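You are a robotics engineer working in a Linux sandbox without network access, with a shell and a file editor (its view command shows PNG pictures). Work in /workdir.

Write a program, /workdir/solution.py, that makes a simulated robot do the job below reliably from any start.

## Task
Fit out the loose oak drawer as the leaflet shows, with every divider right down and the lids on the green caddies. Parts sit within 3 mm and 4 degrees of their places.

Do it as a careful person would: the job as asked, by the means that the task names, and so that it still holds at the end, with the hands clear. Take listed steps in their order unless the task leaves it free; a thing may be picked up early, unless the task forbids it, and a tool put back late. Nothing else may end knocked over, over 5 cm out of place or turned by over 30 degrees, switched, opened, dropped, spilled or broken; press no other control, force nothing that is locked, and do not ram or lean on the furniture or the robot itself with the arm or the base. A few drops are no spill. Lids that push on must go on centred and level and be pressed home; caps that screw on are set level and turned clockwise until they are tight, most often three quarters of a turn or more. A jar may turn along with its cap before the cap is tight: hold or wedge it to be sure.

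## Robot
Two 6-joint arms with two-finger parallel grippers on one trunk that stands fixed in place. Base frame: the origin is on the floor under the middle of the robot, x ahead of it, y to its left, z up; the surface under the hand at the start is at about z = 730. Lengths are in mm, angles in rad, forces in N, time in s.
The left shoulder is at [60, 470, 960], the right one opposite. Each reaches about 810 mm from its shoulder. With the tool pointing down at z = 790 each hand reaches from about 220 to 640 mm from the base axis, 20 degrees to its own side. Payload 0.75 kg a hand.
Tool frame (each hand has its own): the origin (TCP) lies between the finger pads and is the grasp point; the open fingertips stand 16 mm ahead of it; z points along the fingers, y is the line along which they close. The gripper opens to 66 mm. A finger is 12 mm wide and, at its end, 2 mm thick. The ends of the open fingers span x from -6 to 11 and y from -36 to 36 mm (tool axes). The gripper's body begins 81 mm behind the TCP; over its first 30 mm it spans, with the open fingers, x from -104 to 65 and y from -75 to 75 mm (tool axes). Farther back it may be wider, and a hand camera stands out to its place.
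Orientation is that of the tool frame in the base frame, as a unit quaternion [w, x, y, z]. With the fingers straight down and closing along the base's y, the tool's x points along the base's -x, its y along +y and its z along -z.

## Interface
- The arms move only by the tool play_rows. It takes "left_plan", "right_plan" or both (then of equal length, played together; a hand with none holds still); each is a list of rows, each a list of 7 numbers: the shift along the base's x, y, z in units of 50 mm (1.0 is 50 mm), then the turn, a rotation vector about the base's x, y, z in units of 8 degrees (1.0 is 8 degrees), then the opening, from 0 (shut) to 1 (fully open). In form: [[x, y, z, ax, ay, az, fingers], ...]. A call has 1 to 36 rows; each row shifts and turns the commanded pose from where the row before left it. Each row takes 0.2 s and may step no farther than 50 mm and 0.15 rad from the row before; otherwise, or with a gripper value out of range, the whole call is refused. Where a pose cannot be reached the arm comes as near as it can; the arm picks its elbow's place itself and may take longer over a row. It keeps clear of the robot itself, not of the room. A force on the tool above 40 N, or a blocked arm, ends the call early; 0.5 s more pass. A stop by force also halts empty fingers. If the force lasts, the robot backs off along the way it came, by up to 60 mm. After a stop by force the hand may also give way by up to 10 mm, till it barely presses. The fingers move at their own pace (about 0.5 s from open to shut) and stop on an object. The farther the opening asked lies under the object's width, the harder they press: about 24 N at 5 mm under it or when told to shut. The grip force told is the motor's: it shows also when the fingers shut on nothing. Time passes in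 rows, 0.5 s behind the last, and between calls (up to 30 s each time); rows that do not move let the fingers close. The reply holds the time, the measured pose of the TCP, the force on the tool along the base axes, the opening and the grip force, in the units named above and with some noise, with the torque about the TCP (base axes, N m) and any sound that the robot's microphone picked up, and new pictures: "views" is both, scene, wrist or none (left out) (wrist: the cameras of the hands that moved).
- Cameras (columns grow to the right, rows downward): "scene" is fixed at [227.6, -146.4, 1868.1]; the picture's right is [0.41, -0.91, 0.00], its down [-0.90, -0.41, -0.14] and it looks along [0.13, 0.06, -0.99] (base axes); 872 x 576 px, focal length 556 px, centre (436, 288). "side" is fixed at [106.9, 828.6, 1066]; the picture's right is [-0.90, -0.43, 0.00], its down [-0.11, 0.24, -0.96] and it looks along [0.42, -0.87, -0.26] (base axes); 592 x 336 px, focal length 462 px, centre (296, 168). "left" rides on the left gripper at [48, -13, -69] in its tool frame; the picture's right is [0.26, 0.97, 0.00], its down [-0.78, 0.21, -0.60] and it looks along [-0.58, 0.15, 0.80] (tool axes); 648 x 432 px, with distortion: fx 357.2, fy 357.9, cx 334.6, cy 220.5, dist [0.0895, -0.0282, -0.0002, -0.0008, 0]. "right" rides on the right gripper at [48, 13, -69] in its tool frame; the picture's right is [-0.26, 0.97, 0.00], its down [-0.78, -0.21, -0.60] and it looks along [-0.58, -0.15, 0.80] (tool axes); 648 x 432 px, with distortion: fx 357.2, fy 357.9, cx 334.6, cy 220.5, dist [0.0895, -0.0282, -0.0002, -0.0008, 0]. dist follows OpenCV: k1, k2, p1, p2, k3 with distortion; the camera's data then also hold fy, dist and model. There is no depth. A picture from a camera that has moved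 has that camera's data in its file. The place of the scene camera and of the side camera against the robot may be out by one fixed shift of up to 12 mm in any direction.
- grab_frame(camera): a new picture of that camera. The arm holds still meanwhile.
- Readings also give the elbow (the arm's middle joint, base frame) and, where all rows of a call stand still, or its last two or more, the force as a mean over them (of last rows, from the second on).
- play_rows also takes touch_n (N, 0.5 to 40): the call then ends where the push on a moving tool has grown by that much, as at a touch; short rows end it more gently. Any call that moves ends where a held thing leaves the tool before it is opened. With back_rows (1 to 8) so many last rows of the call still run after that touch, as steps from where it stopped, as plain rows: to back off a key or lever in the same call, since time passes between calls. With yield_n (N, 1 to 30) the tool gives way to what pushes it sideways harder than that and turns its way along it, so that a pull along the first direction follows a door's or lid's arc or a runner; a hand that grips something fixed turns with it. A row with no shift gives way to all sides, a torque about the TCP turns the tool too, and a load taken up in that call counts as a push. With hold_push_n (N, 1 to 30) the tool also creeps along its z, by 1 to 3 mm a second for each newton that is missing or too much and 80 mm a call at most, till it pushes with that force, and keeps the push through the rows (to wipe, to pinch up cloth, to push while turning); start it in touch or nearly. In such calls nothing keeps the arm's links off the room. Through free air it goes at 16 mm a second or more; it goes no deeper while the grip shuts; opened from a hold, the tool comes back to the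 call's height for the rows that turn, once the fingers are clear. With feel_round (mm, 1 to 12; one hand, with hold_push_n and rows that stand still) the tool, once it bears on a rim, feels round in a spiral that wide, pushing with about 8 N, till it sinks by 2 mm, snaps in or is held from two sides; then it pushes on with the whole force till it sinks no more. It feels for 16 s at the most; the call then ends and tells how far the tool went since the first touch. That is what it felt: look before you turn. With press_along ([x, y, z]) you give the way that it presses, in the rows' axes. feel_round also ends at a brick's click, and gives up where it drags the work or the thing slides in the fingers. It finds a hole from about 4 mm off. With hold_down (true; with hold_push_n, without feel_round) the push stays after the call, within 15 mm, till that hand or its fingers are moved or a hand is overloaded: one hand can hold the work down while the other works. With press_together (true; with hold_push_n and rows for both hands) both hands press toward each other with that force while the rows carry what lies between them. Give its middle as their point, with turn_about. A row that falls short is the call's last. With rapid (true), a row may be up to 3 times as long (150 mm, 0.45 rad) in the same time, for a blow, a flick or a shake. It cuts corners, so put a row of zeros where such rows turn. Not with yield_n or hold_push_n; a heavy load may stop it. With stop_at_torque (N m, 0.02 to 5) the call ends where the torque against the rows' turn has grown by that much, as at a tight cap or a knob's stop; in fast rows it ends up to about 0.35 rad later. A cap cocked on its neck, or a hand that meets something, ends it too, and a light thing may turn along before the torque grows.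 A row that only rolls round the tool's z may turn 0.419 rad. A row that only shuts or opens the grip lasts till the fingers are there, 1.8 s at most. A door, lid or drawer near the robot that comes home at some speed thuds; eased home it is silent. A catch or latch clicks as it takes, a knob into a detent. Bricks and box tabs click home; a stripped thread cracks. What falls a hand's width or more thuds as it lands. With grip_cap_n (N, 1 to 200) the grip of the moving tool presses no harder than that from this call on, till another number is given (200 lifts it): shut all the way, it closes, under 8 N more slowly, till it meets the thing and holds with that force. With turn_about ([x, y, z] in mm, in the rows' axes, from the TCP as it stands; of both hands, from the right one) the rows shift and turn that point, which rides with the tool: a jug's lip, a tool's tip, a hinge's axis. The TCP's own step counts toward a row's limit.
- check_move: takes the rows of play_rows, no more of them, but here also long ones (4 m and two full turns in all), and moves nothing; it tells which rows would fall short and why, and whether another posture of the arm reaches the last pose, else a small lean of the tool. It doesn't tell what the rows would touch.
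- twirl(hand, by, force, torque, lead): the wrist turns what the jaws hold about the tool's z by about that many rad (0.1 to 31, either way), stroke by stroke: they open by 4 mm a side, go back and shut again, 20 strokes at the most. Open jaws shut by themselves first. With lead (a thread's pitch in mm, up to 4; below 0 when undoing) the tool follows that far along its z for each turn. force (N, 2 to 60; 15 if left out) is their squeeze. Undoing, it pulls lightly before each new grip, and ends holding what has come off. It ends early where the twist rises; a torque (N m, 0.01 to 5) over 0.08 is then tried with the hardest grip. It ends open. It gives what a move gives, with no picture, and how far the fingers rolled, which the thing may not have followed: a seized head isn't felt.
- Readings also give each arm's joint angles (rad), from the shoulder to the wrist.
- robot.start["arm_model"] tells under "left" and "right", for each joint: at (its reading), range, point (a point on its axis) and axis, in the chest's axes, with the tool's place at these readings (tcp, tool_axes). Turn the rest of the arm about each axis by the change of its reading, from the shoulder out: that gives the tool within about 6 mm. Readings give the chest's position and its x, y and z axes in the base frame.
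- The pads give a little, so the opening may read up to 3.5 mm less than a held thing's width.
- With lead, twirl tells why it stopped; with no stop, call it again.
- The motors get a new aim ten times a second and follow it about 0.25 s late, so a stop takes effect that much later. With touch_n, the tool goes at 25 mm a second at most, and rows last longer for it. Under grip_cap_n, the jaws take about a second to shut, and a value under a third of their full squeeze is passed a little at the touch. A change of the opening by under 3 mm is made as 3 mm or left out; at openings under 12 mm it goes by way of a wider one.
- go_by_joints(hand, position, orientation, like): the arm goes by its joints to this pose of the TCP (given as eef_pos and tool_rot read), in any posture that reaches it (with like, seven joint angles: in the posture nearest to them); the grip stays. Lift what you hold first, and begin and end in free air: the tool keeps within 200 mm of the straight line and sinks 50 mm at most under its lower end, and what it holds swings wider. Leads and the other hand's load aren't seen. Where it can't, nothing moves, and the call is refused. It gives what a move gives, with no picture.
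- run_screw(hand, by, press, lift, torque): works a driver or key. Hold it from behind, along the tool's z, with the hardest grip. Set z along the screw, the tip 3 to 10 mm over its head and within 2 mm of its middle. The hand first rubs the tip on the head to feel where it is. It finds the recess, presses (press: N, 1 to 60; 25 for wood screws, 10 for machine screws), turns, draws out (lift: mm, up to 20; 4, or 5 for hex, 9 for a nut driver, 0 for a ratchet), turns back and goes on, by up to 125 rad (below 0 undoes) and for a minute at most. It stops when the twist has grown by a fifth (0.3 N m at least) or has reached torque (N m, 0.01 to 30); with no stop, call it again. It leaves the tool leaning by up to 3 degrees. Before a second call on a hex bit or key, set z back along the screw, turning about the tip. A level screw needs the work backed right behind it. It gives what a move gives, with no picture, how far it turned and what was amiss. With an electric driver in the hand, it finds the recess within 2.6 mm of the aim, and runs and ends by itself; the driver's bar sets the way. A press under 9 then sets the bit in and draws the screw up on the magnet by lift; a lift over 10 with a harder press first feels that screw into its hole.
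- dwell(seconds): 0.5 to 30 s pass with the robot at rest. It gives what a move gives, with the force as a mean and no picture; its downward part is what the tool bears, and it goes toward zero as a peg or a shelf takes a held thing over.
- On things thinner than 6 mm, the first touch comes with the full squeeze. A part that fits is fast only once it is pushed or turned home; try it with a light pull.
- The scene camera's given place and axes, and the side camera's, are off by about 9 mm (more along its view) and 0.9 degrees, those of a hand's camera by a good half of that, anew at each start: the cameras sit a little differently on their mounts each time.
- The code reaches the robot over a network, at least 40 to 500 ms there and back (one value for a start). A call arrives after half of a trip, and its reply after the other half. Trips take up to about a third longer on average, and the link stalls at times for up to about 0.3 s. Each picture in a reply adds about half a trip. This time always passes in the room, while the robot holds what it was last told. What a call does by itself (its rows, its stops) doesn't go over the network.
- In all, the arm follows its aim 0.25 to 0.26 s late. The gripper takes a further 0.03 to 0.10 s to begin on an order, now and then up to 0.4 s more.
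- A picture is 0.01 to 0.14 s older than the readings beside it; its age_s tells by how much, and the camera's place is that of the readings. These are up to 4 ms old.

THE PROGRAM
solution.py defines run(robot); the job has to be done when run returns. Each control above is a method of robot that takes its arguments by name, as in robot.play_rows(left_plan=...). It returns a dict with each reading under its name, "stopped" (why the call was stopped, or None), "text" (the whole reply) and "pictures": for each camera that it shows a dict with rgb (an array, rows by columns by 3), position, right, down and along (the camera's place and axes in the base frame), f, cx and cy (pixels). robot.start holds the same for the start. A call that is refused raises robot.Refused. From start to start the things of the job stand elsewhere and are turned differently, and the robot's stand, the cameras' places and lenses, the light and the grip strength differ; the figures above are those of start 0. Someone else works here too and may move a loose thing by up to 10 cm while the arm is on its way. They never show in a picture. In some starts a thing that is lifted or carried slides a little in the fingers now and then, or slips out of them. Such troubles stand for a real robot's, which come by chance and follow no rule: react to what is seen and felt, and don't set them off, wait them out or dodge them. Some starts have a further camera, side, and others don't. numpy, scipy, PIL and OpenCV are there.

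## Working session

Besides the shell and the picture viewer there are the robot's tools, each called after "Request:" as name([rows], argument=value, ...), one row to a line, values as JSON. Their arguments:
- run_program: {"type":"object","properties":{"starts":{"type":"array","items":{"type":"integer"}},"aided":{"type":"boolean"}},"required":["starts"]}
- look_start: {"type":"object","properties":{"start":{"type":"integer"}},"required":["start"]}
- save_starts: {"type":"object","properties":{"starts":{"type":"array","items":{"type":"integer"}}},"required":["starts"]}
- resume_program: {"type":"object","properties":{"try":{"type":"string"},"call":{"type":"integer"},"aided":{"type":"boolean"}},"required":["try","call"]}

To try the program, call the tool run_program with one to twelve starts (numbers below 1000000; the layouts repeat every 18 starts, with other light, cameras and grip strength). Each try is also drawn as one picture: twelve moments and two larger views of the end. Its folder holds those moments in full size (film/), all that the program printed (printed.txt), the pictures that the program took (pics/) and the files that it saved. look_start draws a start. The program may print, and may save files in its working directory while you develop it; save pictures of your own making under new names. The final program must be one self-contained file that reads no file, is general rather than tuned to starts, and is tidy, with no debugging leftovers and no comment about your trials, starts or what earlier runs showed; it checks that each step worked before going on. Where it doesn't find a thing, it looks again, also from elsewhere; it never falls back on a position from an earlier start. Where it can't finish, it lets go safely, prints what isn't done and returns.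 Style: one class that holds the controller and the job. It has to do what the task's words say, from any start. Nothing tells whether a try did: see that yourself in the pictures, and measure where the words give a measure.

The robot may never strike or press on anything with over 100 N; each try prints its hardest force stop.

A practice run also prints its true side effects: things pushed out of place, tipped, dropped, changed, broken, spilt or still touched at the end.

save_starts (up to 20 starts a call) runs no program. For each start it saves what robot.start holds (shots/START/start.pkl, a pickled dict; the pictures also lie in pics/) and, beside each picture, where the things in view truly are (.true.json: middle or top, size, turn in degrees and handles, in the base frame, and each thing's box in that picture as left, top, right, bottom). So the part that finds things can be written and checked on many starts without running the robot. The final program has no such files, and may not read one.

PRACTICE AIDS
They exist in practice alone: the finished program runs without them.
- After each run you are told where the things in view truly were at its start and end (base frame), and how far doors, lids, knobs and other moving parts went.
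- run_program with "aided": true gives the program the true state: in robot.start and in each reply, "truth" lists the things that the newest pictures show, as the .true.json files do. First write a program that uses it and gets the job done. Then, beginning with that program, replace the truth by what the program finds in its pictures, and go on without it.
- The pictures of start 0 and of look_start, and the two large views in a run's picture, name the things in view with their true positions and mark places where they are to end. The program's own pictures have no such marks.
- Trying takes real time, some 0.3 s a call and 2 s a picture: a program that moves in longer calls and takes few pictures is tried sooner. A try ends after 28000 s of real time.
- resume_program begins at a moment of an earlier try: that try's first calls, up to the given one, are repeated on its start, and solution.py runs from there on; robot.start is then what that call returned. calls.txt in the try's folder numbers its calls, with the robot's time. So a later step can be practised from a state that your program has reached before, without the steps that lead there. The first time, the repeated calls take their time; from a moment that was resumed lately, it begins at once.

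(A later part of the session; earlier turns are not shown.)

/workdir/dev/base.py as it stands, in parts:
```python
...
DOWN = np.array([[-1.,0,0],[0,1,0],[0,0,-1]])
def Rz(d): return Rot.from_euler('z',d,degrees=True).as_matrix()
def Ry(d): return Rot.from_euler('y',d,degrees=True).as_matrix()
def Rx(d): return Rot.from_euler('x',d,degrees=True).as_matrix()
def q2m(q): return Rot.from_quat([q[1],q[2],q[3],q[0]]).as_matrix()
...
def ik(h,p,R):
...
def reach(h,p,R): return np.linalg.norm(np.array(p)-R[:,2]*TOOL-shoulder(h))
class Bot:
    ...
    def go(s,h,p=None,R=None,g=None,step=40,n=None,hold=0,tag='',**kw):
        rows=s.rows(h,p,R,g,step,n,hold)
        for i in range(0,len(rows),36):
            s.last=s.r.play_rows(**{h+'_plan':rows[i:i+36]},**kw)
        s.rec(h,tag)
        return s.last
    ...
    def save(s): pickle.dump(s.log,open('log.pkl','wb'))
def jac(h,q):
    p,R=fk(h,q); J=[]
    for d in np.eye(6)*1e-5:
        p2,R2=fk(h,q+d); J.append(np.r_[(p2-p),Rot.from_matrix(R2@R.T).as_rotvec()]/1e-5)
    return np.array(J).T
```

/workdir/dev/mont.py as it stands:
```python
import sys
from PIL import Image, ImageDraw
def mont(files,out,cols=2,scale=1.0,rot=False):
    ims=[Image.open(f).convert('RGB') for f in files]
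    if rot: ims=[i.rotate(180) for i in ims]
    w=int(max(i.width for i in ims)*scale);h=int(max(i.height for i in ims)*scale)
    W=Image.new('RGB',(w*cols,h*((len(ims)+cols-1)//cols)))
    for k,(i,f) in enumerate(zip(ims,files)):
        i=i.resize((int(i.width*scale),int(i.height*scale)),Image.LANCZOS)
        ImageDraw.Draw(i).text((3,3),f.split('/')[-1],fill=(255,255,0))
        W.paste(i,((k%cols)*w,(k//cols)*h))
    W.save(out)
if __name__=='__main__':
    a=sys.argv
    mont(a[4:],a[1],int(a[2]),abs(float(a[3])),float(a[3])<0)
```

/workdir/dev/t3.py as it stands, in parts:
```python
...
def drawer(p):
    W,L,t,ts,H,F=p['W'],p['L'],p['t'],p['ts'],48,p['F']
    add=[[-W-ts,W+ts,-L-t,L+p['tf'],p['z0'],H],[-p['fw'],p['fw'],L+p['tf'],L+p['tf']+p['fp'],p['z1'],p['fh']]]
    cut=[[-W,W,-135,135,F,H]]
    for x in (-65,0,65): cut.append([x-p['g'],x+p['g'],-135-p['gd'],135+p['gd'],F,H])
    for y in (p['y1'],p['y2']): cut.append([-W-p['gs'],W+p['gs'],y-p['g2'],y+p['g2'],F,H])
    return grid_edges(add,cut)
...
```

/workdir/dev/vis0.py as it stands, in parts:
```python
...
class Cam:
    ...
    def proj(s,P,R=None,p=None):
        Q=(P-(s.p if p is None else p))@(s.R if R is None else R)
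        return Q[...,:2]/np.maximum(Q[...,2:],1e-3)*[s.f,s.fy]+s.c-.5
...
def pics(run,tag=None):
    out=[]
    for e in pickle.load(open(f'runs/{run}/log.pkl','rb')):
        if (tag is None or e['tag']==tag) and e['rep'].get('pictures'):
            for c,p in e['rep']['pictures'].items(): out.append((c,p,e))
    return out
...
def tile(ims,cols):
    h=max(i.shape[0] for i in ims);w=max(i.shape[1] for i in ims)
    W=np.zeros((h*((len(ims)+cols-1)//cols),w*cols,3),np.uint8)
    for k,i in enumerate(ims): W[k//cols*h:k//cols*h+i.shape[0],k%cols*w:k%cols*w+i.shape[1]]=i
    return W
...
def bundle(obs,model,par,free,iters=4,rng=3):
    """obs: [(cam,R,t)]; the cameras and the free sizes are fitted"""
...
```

```bash
cd /workdir; cat > dev/t6.py <<'EOF'
import sys; sys.path.insert(0,'dev')
from base import *
np.set_printoptions(linewidth=200,suppress=True,precision=1,floatmode='fixed')
h='right'
L=pickle.load(open('runs/%s/log.pkl'%sys.argv[1],'rb'))[2:]
for k,e in enumerate(L):
    if k>5 and k%2: continue
    r=e['rep']; q=np.delete(r[h+'_joint angles'],2); qc=ik(h,e['cmd'][0],e['cmd'][1])
    J=jac(h,q); w=np.r_[np.array(r[h+'_wrist_force'])/1000,r[h+'_wrist_torque']]
    print(e['tag'],e['cmd'][0].astype(int),np.array(r[h+'_eef_pos'])-e['cmd'][0],((q-qc)*1000).round().astype(int),J.T@w*10, '%.1f'%np.degrees(Rot.from_matrix(q2m(r[h+'_tool_rot'])@e['cmd'][1].T).as_rotvec())[2])
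EOF
python3 dev/t6.py 004_start2
```

```text
a [ 430 -100  900] [-2.4 -2.1  2.9] [ -5 -13  15  16  -2  -8] [-0.4 -0.1 11.8  0.3 11.8  0.0] 0.0
wait [ 430 -100  900] [-2.2 -2.1  2.7] [ -5 -13  15  16  -2  -8] [-2.0 -0.8 11.9 -0.1 12.0  0.5] 0.0
wait [ 430 -100  900] [-2.0 -2.0  2.5] [ -5 -13  15  16  -2  -8] [-1.8  3.0 11.6 -0.2  9.7  0.3] 0.0
wait [ 430 -100  900] [-2.0 -2.0  2.4] [ -5 -11  13  16  -4  -8] [ 2.6  1.0 10.7  1.3  9.9  0.4] 0.0
wait [ 430 -100  900] [-1.8 -2.0  2.2] [ -7 -11  13  16  -4  -8] [-1.9 -2.2  7.3 -0.2  8.0  0.4] -0.1
ax0 [ 432 -100  900] [-3.6 -2.2  2.1] [ -5 -17  24  16  -8 -10] [-1.0 14.3 36.9 -0.5 24.5  0.2] 0.0
ax0 [ 434 -100  900] [-3.0 -1.8  1.9] [ -3 -18  26  16 -11  -9] [ 7.2 15.7 38.9  3.1 24.5  0.4] 0.0
ax0 [ 438 -100  900] [-4.1 -1.5  3.1] [ -2 -19  26  16  -8  -7] [ 4.7 12.7 38.9  1.6 26.9 -0.0] 0.0
ax0 [ 442 -100  900] [-3.7 -2.6  3.5] [ -3 -22  29  16 -10  -8] [ 4.6 16.4 41.1  1.4 26.9  0.3] 0.0
ax0 [ 446 -100  900] [-4.3 -2.7  3.0] [ -3 -25  34  16 -13  -7] [ 1.1 17.2 41.6  0.4 27.4  0.1] 0.0
ax0 [ 442 -100  900] [-0.3 -2.1  3.2] [ -8 -10   8  16   0 -12] [  3.1 -19.1 -22.8   1.1  -9.6  -0.3] 0.0
ax0 [ 438 -100  900] [-1.1 -3.0 -5.0] [ -9   4  12  16  -3 -12] [ -1.8 -12.2 -30.1  -0.4 -19.4   0.0] -0.1
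ax0 [ 434 -100  900] [ -0.8  -4.3 -10.6] [-10  15  12  16  -3 -16] [ -6.5 -13.0 -36.8  -2.0 -24.5  -0.2] 0.0
ax0 [ 430 -100  900] [ -1.8  -3.6 -14.6] [ -8  25   5  16   1 -14] [  2.6  -4.0 -37.7   1.1 -29.3  -0.2] 0.2
ax0 [ 426 -100  900] [ -1.7  -4.5 -14.7] [ -9  22  12  16  -2 -14] [ -2.6  -1.9 -37.2  -0.5 -29.7  -0.2] 0.0
ax0 [ 422 -100  900] [ -1.7  -3.8 -14.2] [ -9  24   6  16   1 -12] [  0.6 -11.7 -41.3   0.7 -28.3  -0.5] 0.0
ax0 [ 418 -100  900] [ -1.3  -4.1 -14.0] [-10  22  10  16  -1 -13] [ -3.2  -5.9 -37.4  -0.5 -27.1   0.1] 0.0
ax0 [ 414 -100  900] [ -1.0  -5.3 -13.9] [-11  21  11  16  -2 -15] [ -2.0  -5.8 -37.0  -0.7 -26.6  -0.3] 0.0
ax0 [ 418 -100  900] [ -4.6  -4.6 -12.7] [ -6   8  27  16 -10 -10] [ 0.2 19.3 20.6  0.1  6.9  0.2] 0.0
ax0 [ 422 -100  900] [-4.5 -3.1 -6.6] [ -4  -2  29  16 -12  -7] [ 3.1 21.0 30.1  1.0 13.8  0.3] 0.0
ax0 [ 426 -100  900] [-5.2 -2.8 -2.3] [ -2 -13  33  16 -13  -6] [ 1.7 16.6 30.6  0.6 16.6  0.2] 0.0
ax0 [ 430 -100  900] [-4.3 -2.4  3.3] [ -3 -22  29  14 -11  -7] [ 1.1 15.1 37.9  0.4 23.9  0.1] -0.1
ax1 [430 -96 900] [-1.9 -4.2  3.1] [ -9 -22  29  14 -11 -13] [-1.4 18.9 42.4 -0.6 26.3  0.1] -0.1
ax1 [430 -92 900] [-1.6 -3.6  1.4] [ -7 -17  28  14 -13 -12] [-6.6 14.9 40.6 -2.8 27.1  0.2] -0.1
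ax1 [430 -88 900] [-2.1 -4.7  3.1] [ -9 -24  35  14 -14 -12] [ 1.8 11.8 35.7  0.8 24.1  0.2] -0.1
ax1 [430 -84 900] [-2.2 -4.2  2.8] [ -8 -23  32  14 -11 -12] [-0.2 14.3 41.8 -0.4 28.8 -0.1] -0.1
ax1 [430 -88 900] [-2.2 -1.2  1.1] [-3 -8 14 14 -3 -7] [  1.3 -12.7 -19.5   1.2  -9.6   0.4] 0.0
ax1 [430 -92 900] [-3.5 -1.8 -6.3] [-4  4 17 14 -5 -7] [  2.7 -11.4 -29.2   1.1 -19.1   0.0] -0.1
ax1 [430 -96 900] [ -3.7  -2.1 -11.1] [-4 15 14 14 -3 -7] [  1.9 -10.6 -36.6   1.7 -25.3   0.6] 0.0
ax1 [ 430 -100  900] [ -3.8  -2.7 -14.6] [-3 23 12 14 -2 -8] [  1.0  -8.8 -41.1   0.3 -29.9  -0.1] 0.0
ax1 [ 430 -104  900] [ -3.7  -2.7 -14.1] [-5 22 12 14  0 -9] [  0.9 -10.1 -40.8   0.7 -28.9  -0.1] 0.0
ax1 [ 430 -108  900] [ -4.7  -3.0 -14.3] [-3 19 16 14 -5 -8] [ -0.2  -3.0 -35.2  -0.0 -27.0  -0.2] 0.0
ax1 [ 430 -112  900] [ -4.9  -2.0 -14.1] [-1 19 15 14 -3 -6] [ -1.7   0.5 -31.1  -0.8 -25.2   0.0] 0.0
ax1 [ 430 -116  900] [ -4.0  -2.5 -13.6] [-4 21 11 14  0 -7] [  4.3  -3.3 -35.6   1.7 -26.7  -0.2] 0.0
ax1 [ 430 -112  900] [ -3.3  -5.8 -11.8] [-10   8  25  14  -6 -13] [ 2.2 22.0 21.3  0.3  5.8 -0.1] -0.1
ax1 [ 430 -108  900] [-3.5 -5.6 -7.3] [ -8  -2  29  14 -10 -13] [-2.8 21.3 28.0 -1.2 12.2 -0.2] -0.1
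ax1 [ 430 -104  900] [-2.6 -5.2 -2.2] [ -9 -13  33  14 -13 -14] [-6.5 18.3 34.9 -2.7 19.3 -0.2] 0.0
ax1 [ 430 -100  900] [-2.3 -3.7  2.4] [ -7 -20  27  14 -11 -12] [-0.4 15.0 41.1 -0.4 26.8 -0.1] 0.0
ax2 [ 430 -100  904] [-2.0 -3.3  1.1] [ -7 -15  23  14 -10 -12] [-1.0 17.3 39.6 -0.8 24.3  0.1] 0.0
ax2 [ 430 -100  908] [-1.9 -2.8  0.6] [ -7 -12  19  14  -7 -12] [ 0.5 11.9 35.9  0.2 24.1  0.1] 0.0
ax2 [ 430 -100  912] [-2.4 -3.3 -2.3] [ -7  -8  23  14  -7 -12] [-2.5 11.9 26.1 -0.9 15.4 -0.2] 0.0
ax2 [ 430 -100  916] [-3.0 -3.6 -6.0] [ -7  -5  31  14 -15 -12] [-1.9 16.4 18.7 -1.1  6.6 -0.0] 0.1
ax2 [ 430 -100  912] [-2.8 -3.6 -1.5] [ -7  -8  20  14  -2 -12] [ 0.3  4.6 13.7 -0.2 11.2  0.0] 0.1
ax2 [ 430 -100  908] [-1.7 -2.4  2.2] [ -7 -11  12  14  -2 -12] [-5.2 -7.9  2.5 -2.0  7.1 -0.4] 0.0
ax2 [ 430 -100  904] [-0.7 -1.6  4.7] [ -7 -14   9  14  -1 -12] [  2.6 -15.6 -14.7   1.2  -3.5   0.0] 0.1
ax2 [ 430 -100  900] [-1.0 -1.6  7.1] [ -7 -15   5  14   3 -12] [-1.4 -9.1 -1.6  0.0  4.5 -0.1] 0.1
ax2 [ 430 -100  896] [-0.6 -1.3  8.3] [ -7 -19   6  14   3 -12] [  1.8 -16.0 -13.2   0.7  -2.1  -0.3] 0.1
ax2 [ 430 -100  892] [-1.1 -2.0  7.0] [ -7 -20  15  14  -3 -12] [  2.8 -17.9 -17.4   1.2  -4.7  -0.2] 0.1
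ax2 [ 430 -100  888] [-1.4 -2.3  7.6] [ -7 -22  17  14  -3 -12] [ -0.2 -17.3 -11.2  -0.6   0.0  -0.2] 0.1
ax2 [ 430 -100  884] [-1.5 -2.0  8.3] [ -7 -25  19  14  -5 -12] [ -1.9 -14.5 -12.7  -0.1  -2.5   0.1] 0.1
ax2 [ 430 -100  888] [-2.5 -3.2  3.0] [ -7 -19  26  14  -8 -12] [-2.0  7.1 26.1 -1.4 17.4 -0.3] 0.1
ax2 [ 430 -100  892] [-3.3 -3.9 -0.8] [ -7 -15  31  14 -12 -12] [-0.6 14.0 29.9 -0.4 17.5  0.1] 0.1
ax2 [ 430 -100  896] [-3.2 -3.8 -3.3] [ -7 -12  33  14 -16 -12] [ 2.5  0.1  5.0  1.0  2.9 -0.0] 0.1
ax2 [ 430 -100  900] [-4.4 -5.0 -6.6] [ -7  -8  36  14 -15 -12] [-4.6 23.4 30.1 -2.4 12.9  0.1] 0.0
yaw [ 430 -100  900] [-3.9 -4.6 -5.6] [ -7  -8  34  14 -15  -3] [ 3.5 17.8 23.0  1.1 10.5  0.1] -0.4
yaw [ 430 -100  900] [-2.8 -3.5 -1.4] [-7 -8 19 14 -4 -5] [ 4.8 11.6 22.9  1.8 13.4  0.3] -0.3
yaw [ 430 -100  900] [-2.6 -3.2 -1.2] [ -7  -8  19  14  -4 -12] [ 4.4 -5.4 -7.9  1.3 -2.7 -0.3] 0.1
yaw [ 430 -100  900] [-2.7 -3.2 -1.3] [ -7  -8  19  14  -4 -10] [ 0.9 -3.7 -2.7  0.5 -0.1 -0.2] 0.1
yaw [ 430 -100  900] [-2.7 -3.2 -1.4] [ -5  -8  19  14  -4 -14] [ -2.4 -10.3 -14.7  -1.0  -6.3  -0.5] 0.1
yaw [ 430 -100  900] [-2.8 -3.2 -1.6] [ -5  -8  19  14  -4 -12] [-2.4  1.0 -0.9 -1.5 -1.0 -0.5] 0.1
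yaw [ 430 -100  900] [-2.9 -3.2 -1.7] [ -5  -8  20  14  -4 -14] [-0.5 -1.9 -2.2 -0.6 -0.6 -0.2] 0.1
yaw [ 430 -100  900] [-2.8 -3.3 -1.8] [ -5  -8  20  14  -4 -10] [-0.0  4.8  3.7  0.1  1.1  0.4] 0.0
yaw [ 430 -100  900] [-2.8 -3.4 -1.8] [-7 -8 20 16 -4 -5] [-0.9  1.3 -0.1 -0.4 -0.4  0.2] -0.3
yaw [ 430 -100  900] [-2.6 -3.3 -1.7] [-7 -8 19 16 -4 -5] [ 4.0 -4.3 -4.2  1.7 -1.3  0.4] -0.3
```

```bash
cd /workdir
cat > dev/e4.py <<'EOF'
def lookat(b,h,tgt,dist,yaw,tilt=0,roll=0,tag=''):
    R=Rz(yaw)@Rx(roll)@Ry(tilt)@DOWN
    look=R@[-0.42,0,0.9]; look/=np.linalg.norm(look)
    p=np.array(tgt)-look*dist-R@[48,0,-69]
    if reach(h,p,R)>595 or p[2]<835: return
    b.go(h,p,R,hold=2,views='wrist',tag=tag)
def run(robot):
    b=Bot(robot)
    import sys; sys.stdout=open('out.txt','w')
    park={'left':[250,480,1050],'right':[250,-480,1050]}
    # the right gripper, seen by the left camera
    b.go('left',[300,330,1000],DOWN)
    for yaw,g in ((0,1),(90,1),(180-45,.12),(0,.12),(90,.12)):
        b.go('right',[330,-70,1000],Rz(yaw)@DOWN,g=g,hold=3)
        b.go('left',[330,150,1020],Rz(-90)@Ry(-60)@DOWN,hold=2,views='both',tag='grip')
    b.go('left',[300,330,1000],DOWN)
    b.go('right',[330,-300,1000],DOWN,g=1)
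    for tgt in ([580,-275,760],[635,-220,755],[571,-356,755],[495,-372,770],[486,-211,770],[387,-380,755]):
        for yaw,tilt in ((0,0),(50,-10),(-50,-10),(90,-15)):
            lookat(b,'right',tgt,175,yaw,tilt,tag='parts')
    b.go('right',park['right'],DOWN)
    for tgt in ([540,320,760],[420,320,760],[468,430,760],[468,190,780]):
        for yaw,tilt in ((0,0),(70,-10),(-60,-10),(-90,-15)):
            lookat(b,'left',tgt,220,yaw,tilt,tag='parts')
    b.save(); sys.stdout.flush()
EOF
cat dev/base.py dev/e4.py > solution.py
```

```text
(no output)
```

Request:
run_program(starts=[14], aided=true)

```text
start 14: the program ran to its end; ended at 143 s after 49 calls; force stops 0; side effects: none; picture: runs/005_start14/film.png
truly, at the start (base frame, mm): lane divider middle [468.0, 375.0, 759.0], turned 0.0 degrees; one-slot divider middle [468.0, 265.0, 759.0], turned 0.0 degrees; lane divider middle [468.0, 320.0, 759.0], turned 0.0 degrees; long walnut divider middle [468.0, 430.0, 759.0], turned 0.0 degrees; short walnut divider middle [635.0, -220.0, 755.0], turned -104.0 degrees; short walnut divider middle [580.0, -275.0, 759.0], turned 0.0 degrees; painted caddy middle [495.0, -372.0, 768.0], turned -163.0 degrees; walnut caddy middle [299.0, -396.0, 768.0], turned -110.0 degrees; walnut caddy middle [486.0, -211.0, 768.0], turned 2.0 degrees; painted caddy middle [646.0, -343.0, 768.0], turned 88.0 degrees; caddy lid middle [387.0, -380.0, 754.0], turned -8.0 degrees; caddy lid middle [571.0, -356.0, 754.0], turned -88.0 degrees; loose oak drawer middle [470.0, 25.0, 789.0], turned 180.0 degrees; drawer kit board middle [475.0, 10.0, 741.0], turned -90.0 degrees; electric cross screwdriver middle [729.0, -217.0, 889.0], turned -90.0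 degrees; way bar (green end pushed in: it drives in; red: o middle [724.0, -217.0, 838.0], slid to 5.0 (shut -5.0, open 5.0)
truly, at the end (base frame, mm): lane divider middle [468.0, 375.0, 759.0], turned 0.0 degrees; one-slot divider middle [468.0, 265.0, 759.0], turned 0.0 degrees; lane divider middle [468.0, 320.0, 759.0], turned 0.0 degrees; long walnut divider middle [468.0, 430.0, 759.0], turned 0.0 degrees; short walnut divider middle [635.0, -220.0, 755.0], turned -104.0 degrees; short walnut divider middle [580.0, -275.0, 759.0], turned 0.0 degrees; painted caddy middle [495.0, -372.0, 768.0], turned -163.0 degrees; walnut caddy middle [299.0, -396.0, 768.0], turned -110.0 degrees; walnut caddy middle [486.0, -211.0, 768.0], turned 2.0 degrees; painted caddy middle [646.0, -343.0, 768.0], turned 88.0 degrees; caddy lid middle [387.0, -380.0, 754.0], turned -8.0 degrees; caddy lid middle [571.0, -356.0, 754.0], turned -88.0 degrees; loose oak drawer middle [470.0, 25.0, 789.0], turned 180.0 degrees; drawer kit board middle [475.0, 10.0, 741.0], turned -90.0 degrees; drawer leaflet middle [790.0, 113.0, 863.0], turned -89.0 degrees
truly, parts that move: way bar (green end pushed in: it drives in; red: o slides from -5 (shut) to 5 (open) mm: 5 at the start, 5 to 5 on the way, 5 at the end; electric cross screwdriver shaft turns from 0 (shut) to 360 (open) degrees: 0 at the start, 0 to 0 on the way, 0 at the end
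```

```bash
cd /workdir; python3 - <<'EOF'
import sys; sys.path.insert(0,'dev')
from vis0 import *
g=[p['rgb'][::-1,::-1] for c,p,e in pics('005_start14','grip') if c=='left']
s=[p['rgb'] for c,p,e in pics('005_start14','grip') if c=='side']
print(len(g),len(s),len(pics('005_start14','parts')))
save((255*(tile(g[:5]+s[:1],3)/255.)**0.6).astype(np.uint8))
EOF
```

```text
5 0 35
```

View /workdir/pics/a.png

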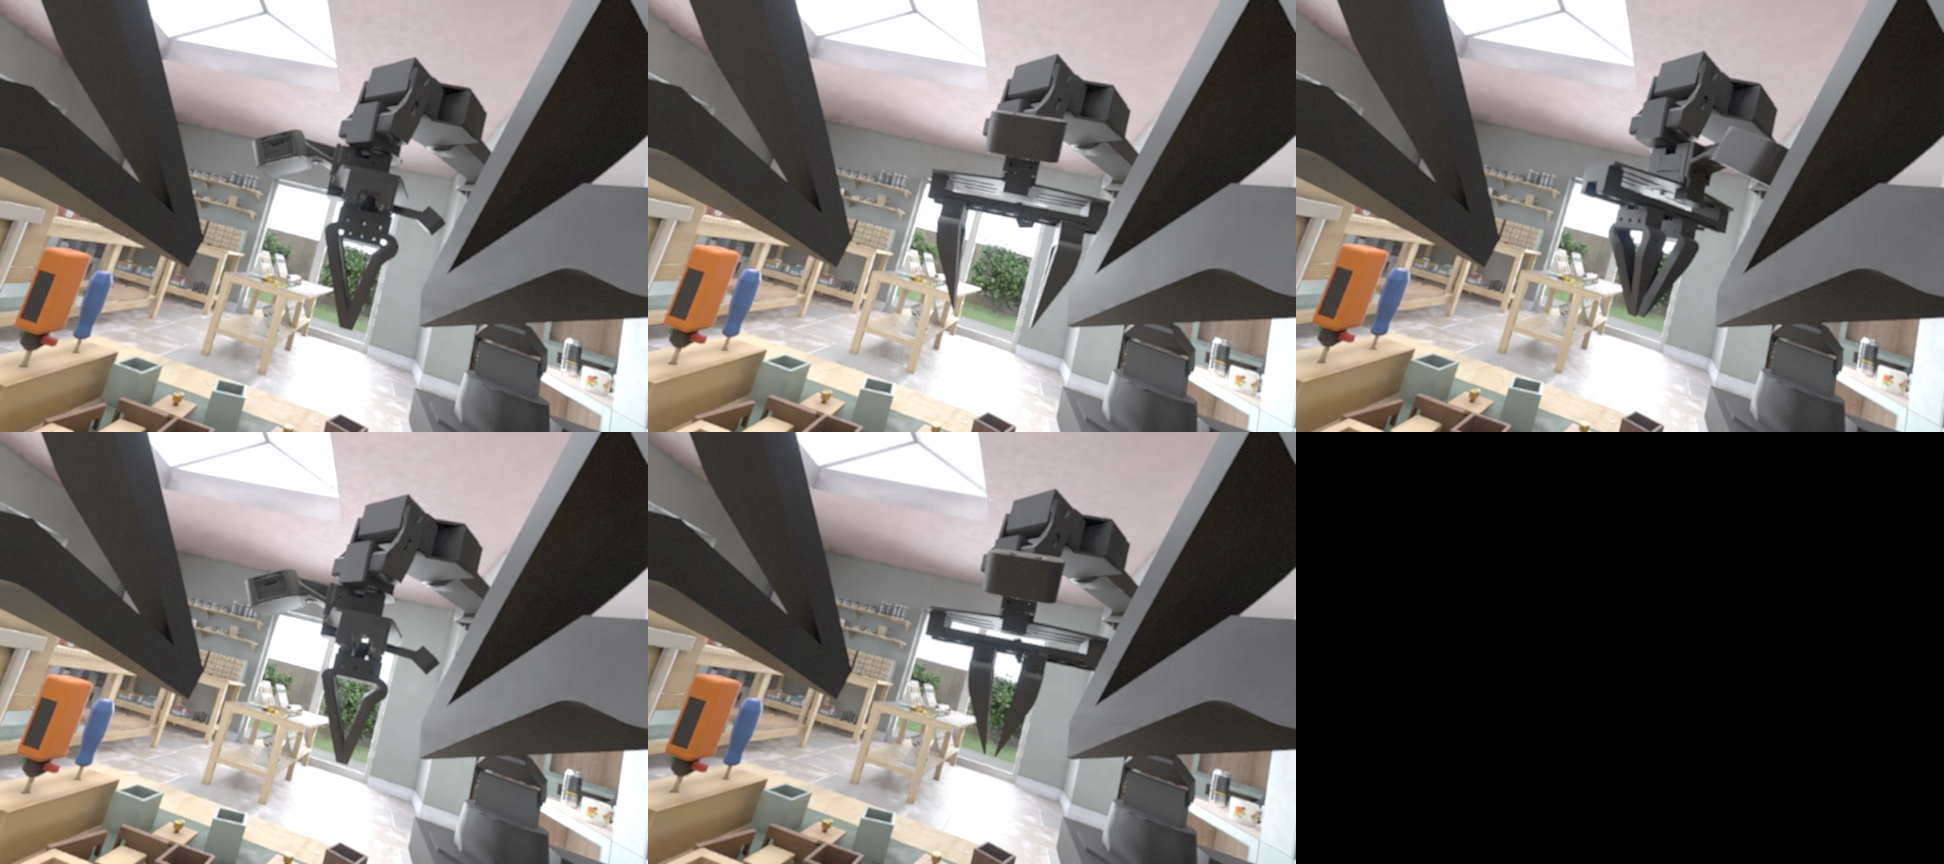

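```bash
cd /workdir; python3 - <<'EOF'
import sys; sys.path.insert(0,'dev')
from vis0 import *
from base import *
g=[(p,e) for c,p,e in pics('005_start14','grip') if c=='left']
ims=[]
for k,ax,off in ((3,0,8),(4,1,0),(1,1,0)):
    p,e=g[k]; c=Cam(p); r=e['rep']; P=np.array(r['right_eef_pos']); R=q2m(r['right_tool_rot'])
    Z,A=np.meshgrid(np.arange(-260,50,1/3.),np.arange(-130,100,1/3.),indexing='ij')
    L=np.zeros(Z.shape+(3,)); L[...,2]=Z; L[...,ax]=A; L[...,1-ax]=off
    uv=c.proj(L@R.T+P).astype(np.float32); im=cv2.remap(c.rgb,uv[...,0],uv[...,1],cv2.INTER_CUBIC); im=(255*(im/255.)**.55).astype(np.uint8)
    for z in range(-260,50,20): cv2.putText(im,str(z),(0,(z+260)*3),0,.45,(255,0,0)); im[(z+260)*3,::6]=(255,0,0)
    for a in range(-120,100,20): cv2.putText(im,str(a),((a+130)*3,12),0,.45,(255,0,0)); im[::6,(a+130)*3]=(255,0,0)
    ims.append(im)
save(tile(ims,3))
EOF
```

```text
(no output)
```

View /workdir/pics/a.png

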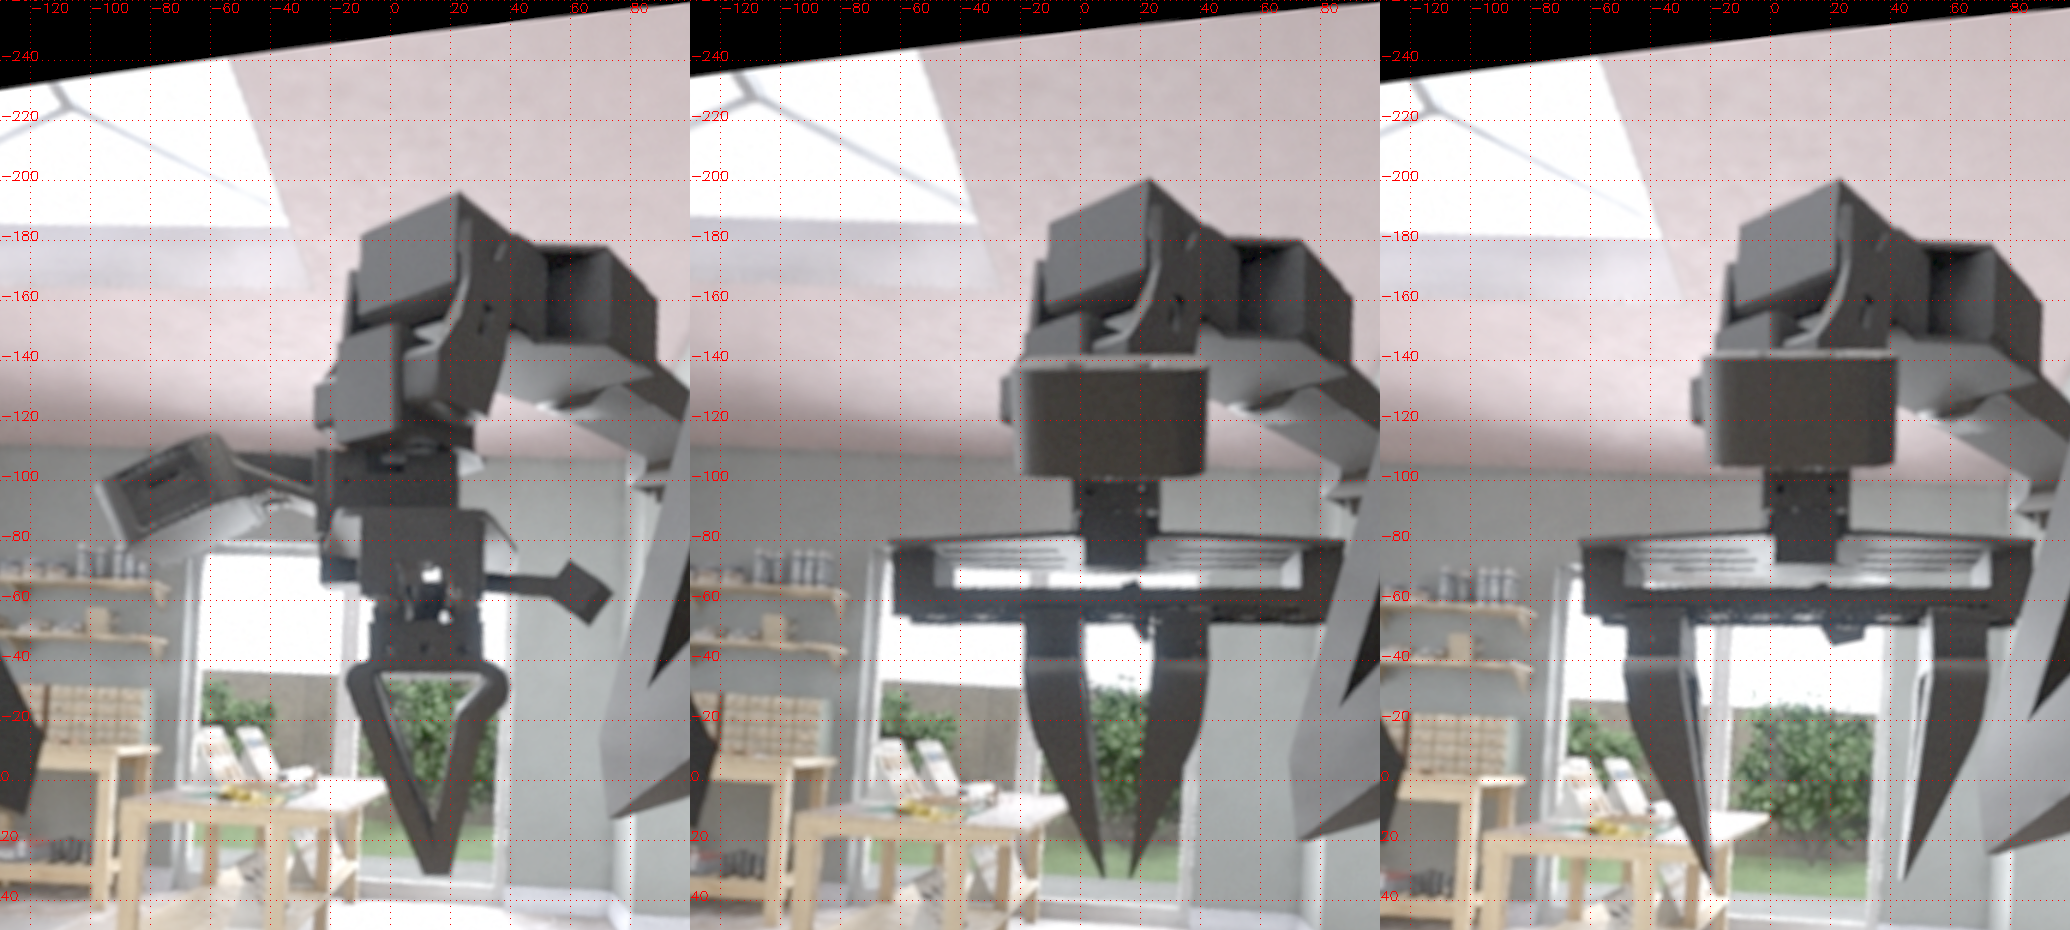

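```bash
cd /workdir
python3 - <<'EOF'
import sys; sys.path.insert(0,'dev')
from vis0 import *
g=[p['rgb'][::-1,::-1] for c,p,e in pics('005_start14','parts')]
save(tile([g[i] for i in (0,3,5,7,10,16,28,30,31)],3))
EOF
```

```text
(no output)
```

View /workdir/pics/a.png

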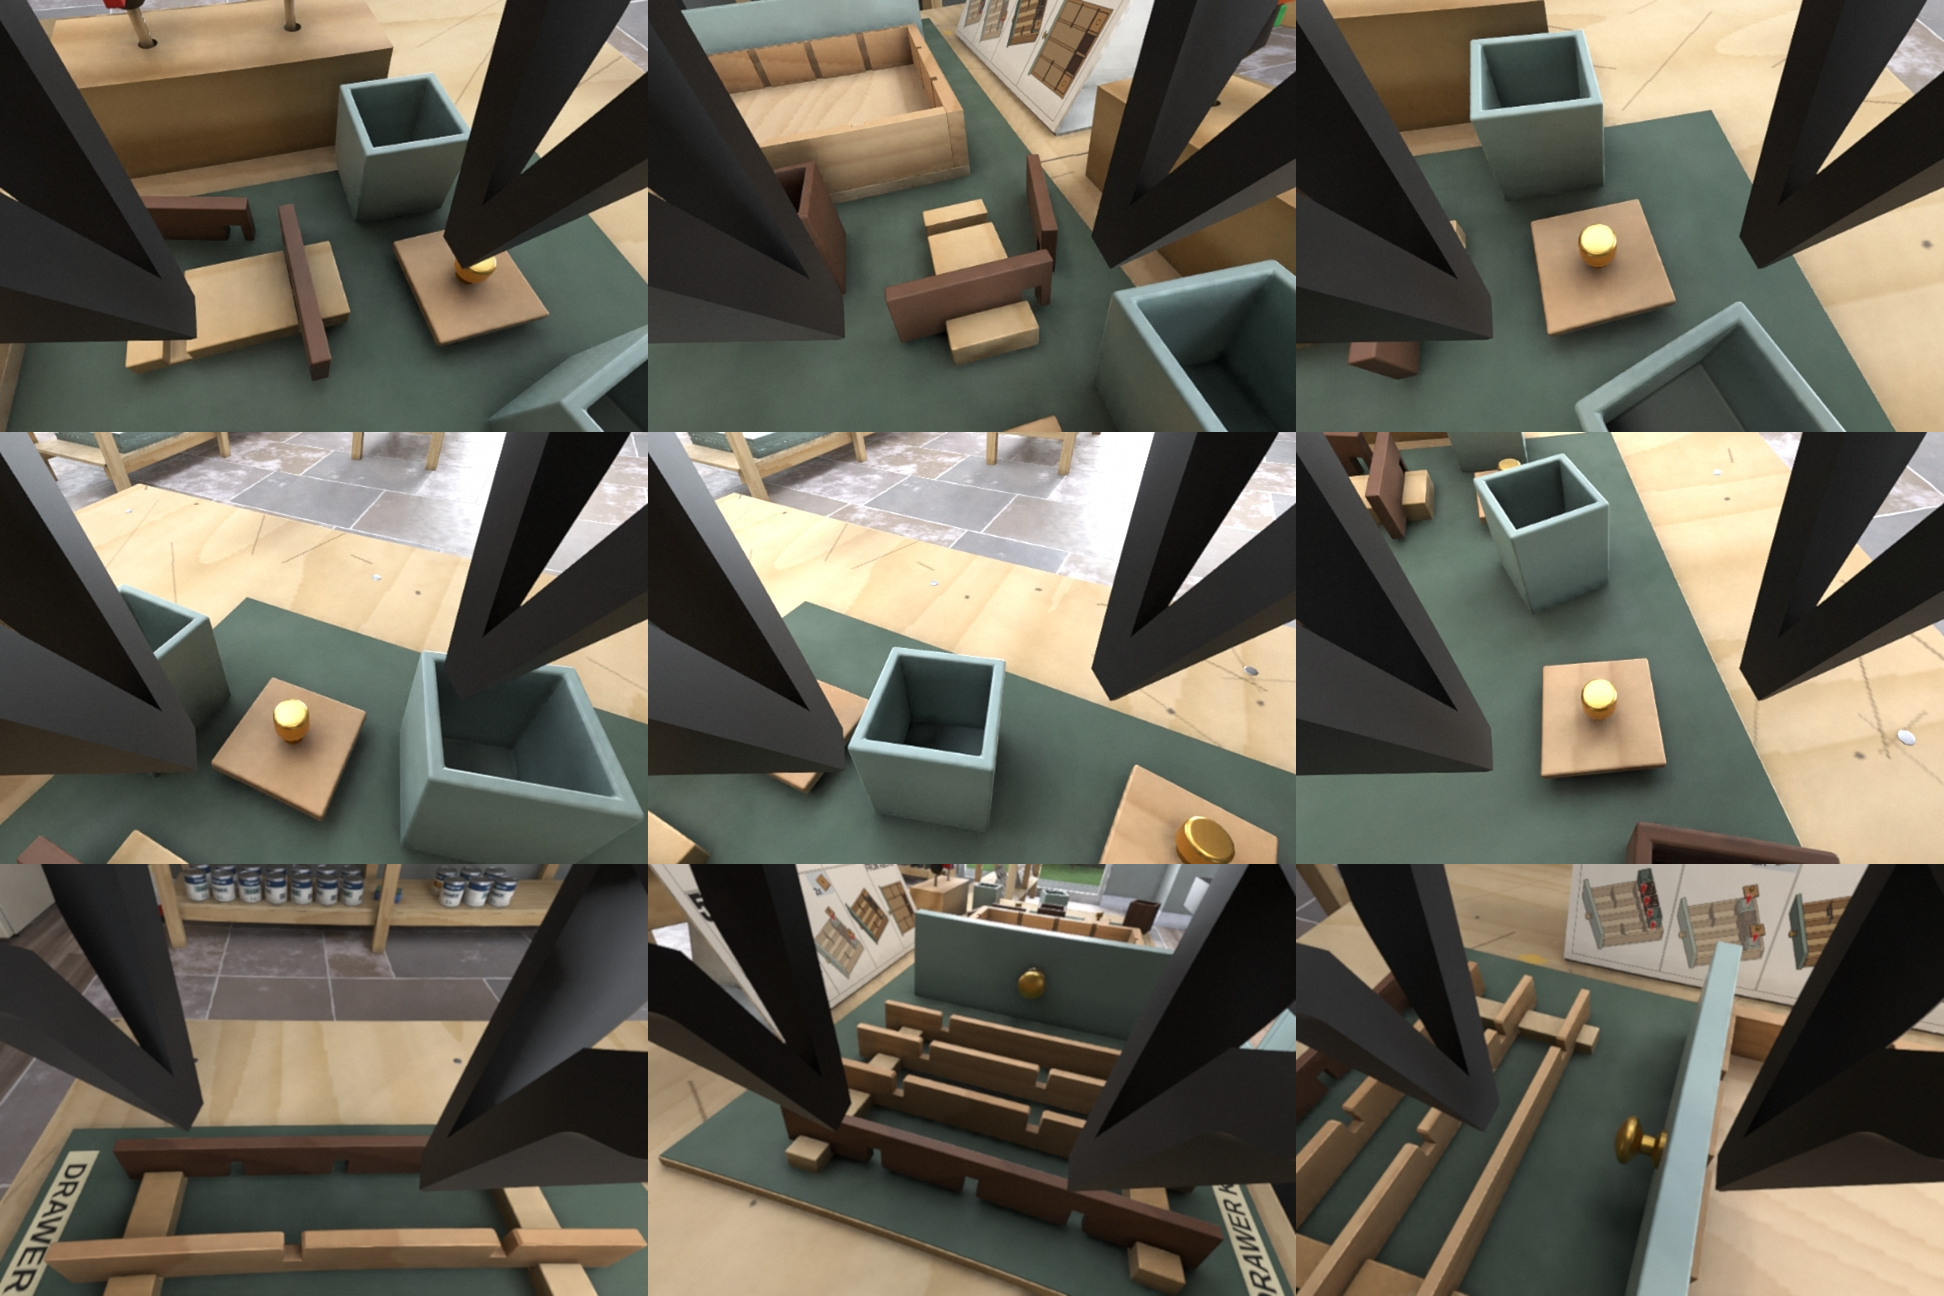

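```bash
cd /workdir; cat > dev/t7.py <<'EOF'
import sys,json; sys.path.insert(0,'dev')
from vis0 import *
from base import *
np.set_printoptions(linewidth=200,suppress=True,precision=1,floatmode='fixed')
def tips(rgb,thr=95):
    m=(cv2.GaussianBlur(rgb,(0,0),0.8).max(2)<thr).astype(np.uint8)
    m=cv2.morphologyEx(m,cv2.MORPH_OPEN,np.ones((3,3),np.uint8))
    n,lab=cv2.connectedComponents(m); out=[]
    ids=np.argsort(-np.bincount(lab.ravel())[1:])[:2]+1
    ids=sorted(ids,key=lambda i:np.nonzero(lab==i)[1].mean())
    for i,s in zip(ids,(1,-1)):
        y,x=np.nonzero(lab==i); k=np.argmax(s*x*0.7-y); out.append([x[k],y[k]])
    return np.array(out,float)
def rays(p,uv,h):
    K=np.array([[p['f'],0,p['cx']-.5],[0,p['fy'],p['cy']-.5],[0,0,1]])
    n=cv2.undistortPoints(uv[:,None],K,np.array(p['dist']))[:,0]
    return np.c_[n,np.ones(len(n))]
for run in ('003_start2','003_start14'):
  for h in ('left','right'):
    P=[(p,e) for c,p,e in pics(run,'cal') if c==h]
    mx=np.max([p['rgb'] for p,e in P[:4]],0)
    Ms=[];ts=[]
    for p,e in P:
        R=q2m(e['rep'][h+'_tool_rot']); Ms.append(R.T@np.array([p['right'],p['down'],p['along']]).T); ts.append(R.T@(p['position']-np.array(e['rep'][h+'_eef_pos'])))
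    M=np.mean(Ms,0); t=np.mean(ts,0)
    print(run,h,t,M.T.round(4).tolist(),tips(mx,130).ravel())
    for p,e in [(p,e) for c,p,e in pics(run,'fing') if c==h][:3]: print('   ',e['rep'][h+'_gripper_width'],tips(p['rgb']).ravel())
for h in ('left','right'):
  out=[]
  for s in range(18):
    st=pickle.load(open(f'shots/{s}/start.pkl','rb')); p=st['pictures'][h]
    out.append(p['rgb'][60:260,150:520])
    if s<4: print(p['f'],p['fy'],p['cx'],p['cy'],p['dist'],st[h+'_gripper_width'])
  if h=='right': save(tile(out[:15],5))
EOF
python3 dev/t7.py
```

```text
003_start2 left [ 47.8 -12.2 -68.9] [[0.2555, 0.9668, -0.0001], [-0.7759, 0.205, -0.5966], [-0.5768, 0.1525, 0.8025]] [234.0 151.0 460.0 206.0]
    40.0 [280.0 164.0 420.0 197.0]
    20.0 [315.0 174.0 388.0 190.0]
    8.1 [328.0 304.0 368.0 186.0]
003_start2 right [ 47.5  12.9 -70.2] [[-0.2561, 0.9666, 0.0001], [-0.7756, -0.2054, -0.5969], [-0.5769, -0.1529, 0.8024]] [217.0 182.0 464.0 121.0]
    40.0 [261.0 172.0 411.0 135.0]
    20.0 [296.0 164.0 372.0 145.0]
    8.1 [317.0 159.0 351.0 150.0]
003_start14 left [ 48.1 -13.1 -68.9] [[0.2554, 0.9668, -0.0002], [-0.7758, 0.2048, -0.5968], [-0.577, 0.1526, 0.8024]] [226.0 106.0 460.0 165.0]
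    39.9 [221.0   0.0 417.0 156.0]
    19.9 [104.0   0.0 149.0   0.0]
    8.0 [104.0   0.0 149.0   0.0]
003_start14 right [ 48.0  12.7 -70.3] [[-0.2564, 0.9666, 0.0006], [-0.7754, -0.2053, -0.5972], [-0.5771, -0.1535, 0.8021]] [185.0 164.0 453.0  94.0]
    39.9 [ 64.0 182.0   0.0  88.0]
    19.9 [ 63.0 181.0   0.0  87.0]
    8.0 [294.0 137.0  14.0  97.0]
357.2 357.9 334.6 220.5 [ 0.1 -0.0 -0.0 -0.0  0.0] 66.1
357.2 357.9 334.6 220.5 [ 0.1 -0.0 -0.0 -0.0  0.0] 66.0
357.2 357.9 334.6 220.5 [ 0.1 -0.0 -0.0 -0.0  0.0] 66.1
357.2 357.9 334.6 220.5 [ 0.1 -0.0 -0.0 -0.0  0.0] 66.0
357.2 357.9 334.6 220.5 [ 0.1 -0.0 -0.0 -0.0  0.0] 66.1
357.2 357.9 334.6 220.5 [ 0.1 -0.0 -0.0 -0.0  0.0] 66.0
357.2 357.9 334.6 220.5 [ 0.1 -0.0 -0.0 -0.0  0.0] 66.1
357.2 357.9 334.6 220.5 [ 0.1 -0.0 -0.0 -0.0  0.0] 66.0
```

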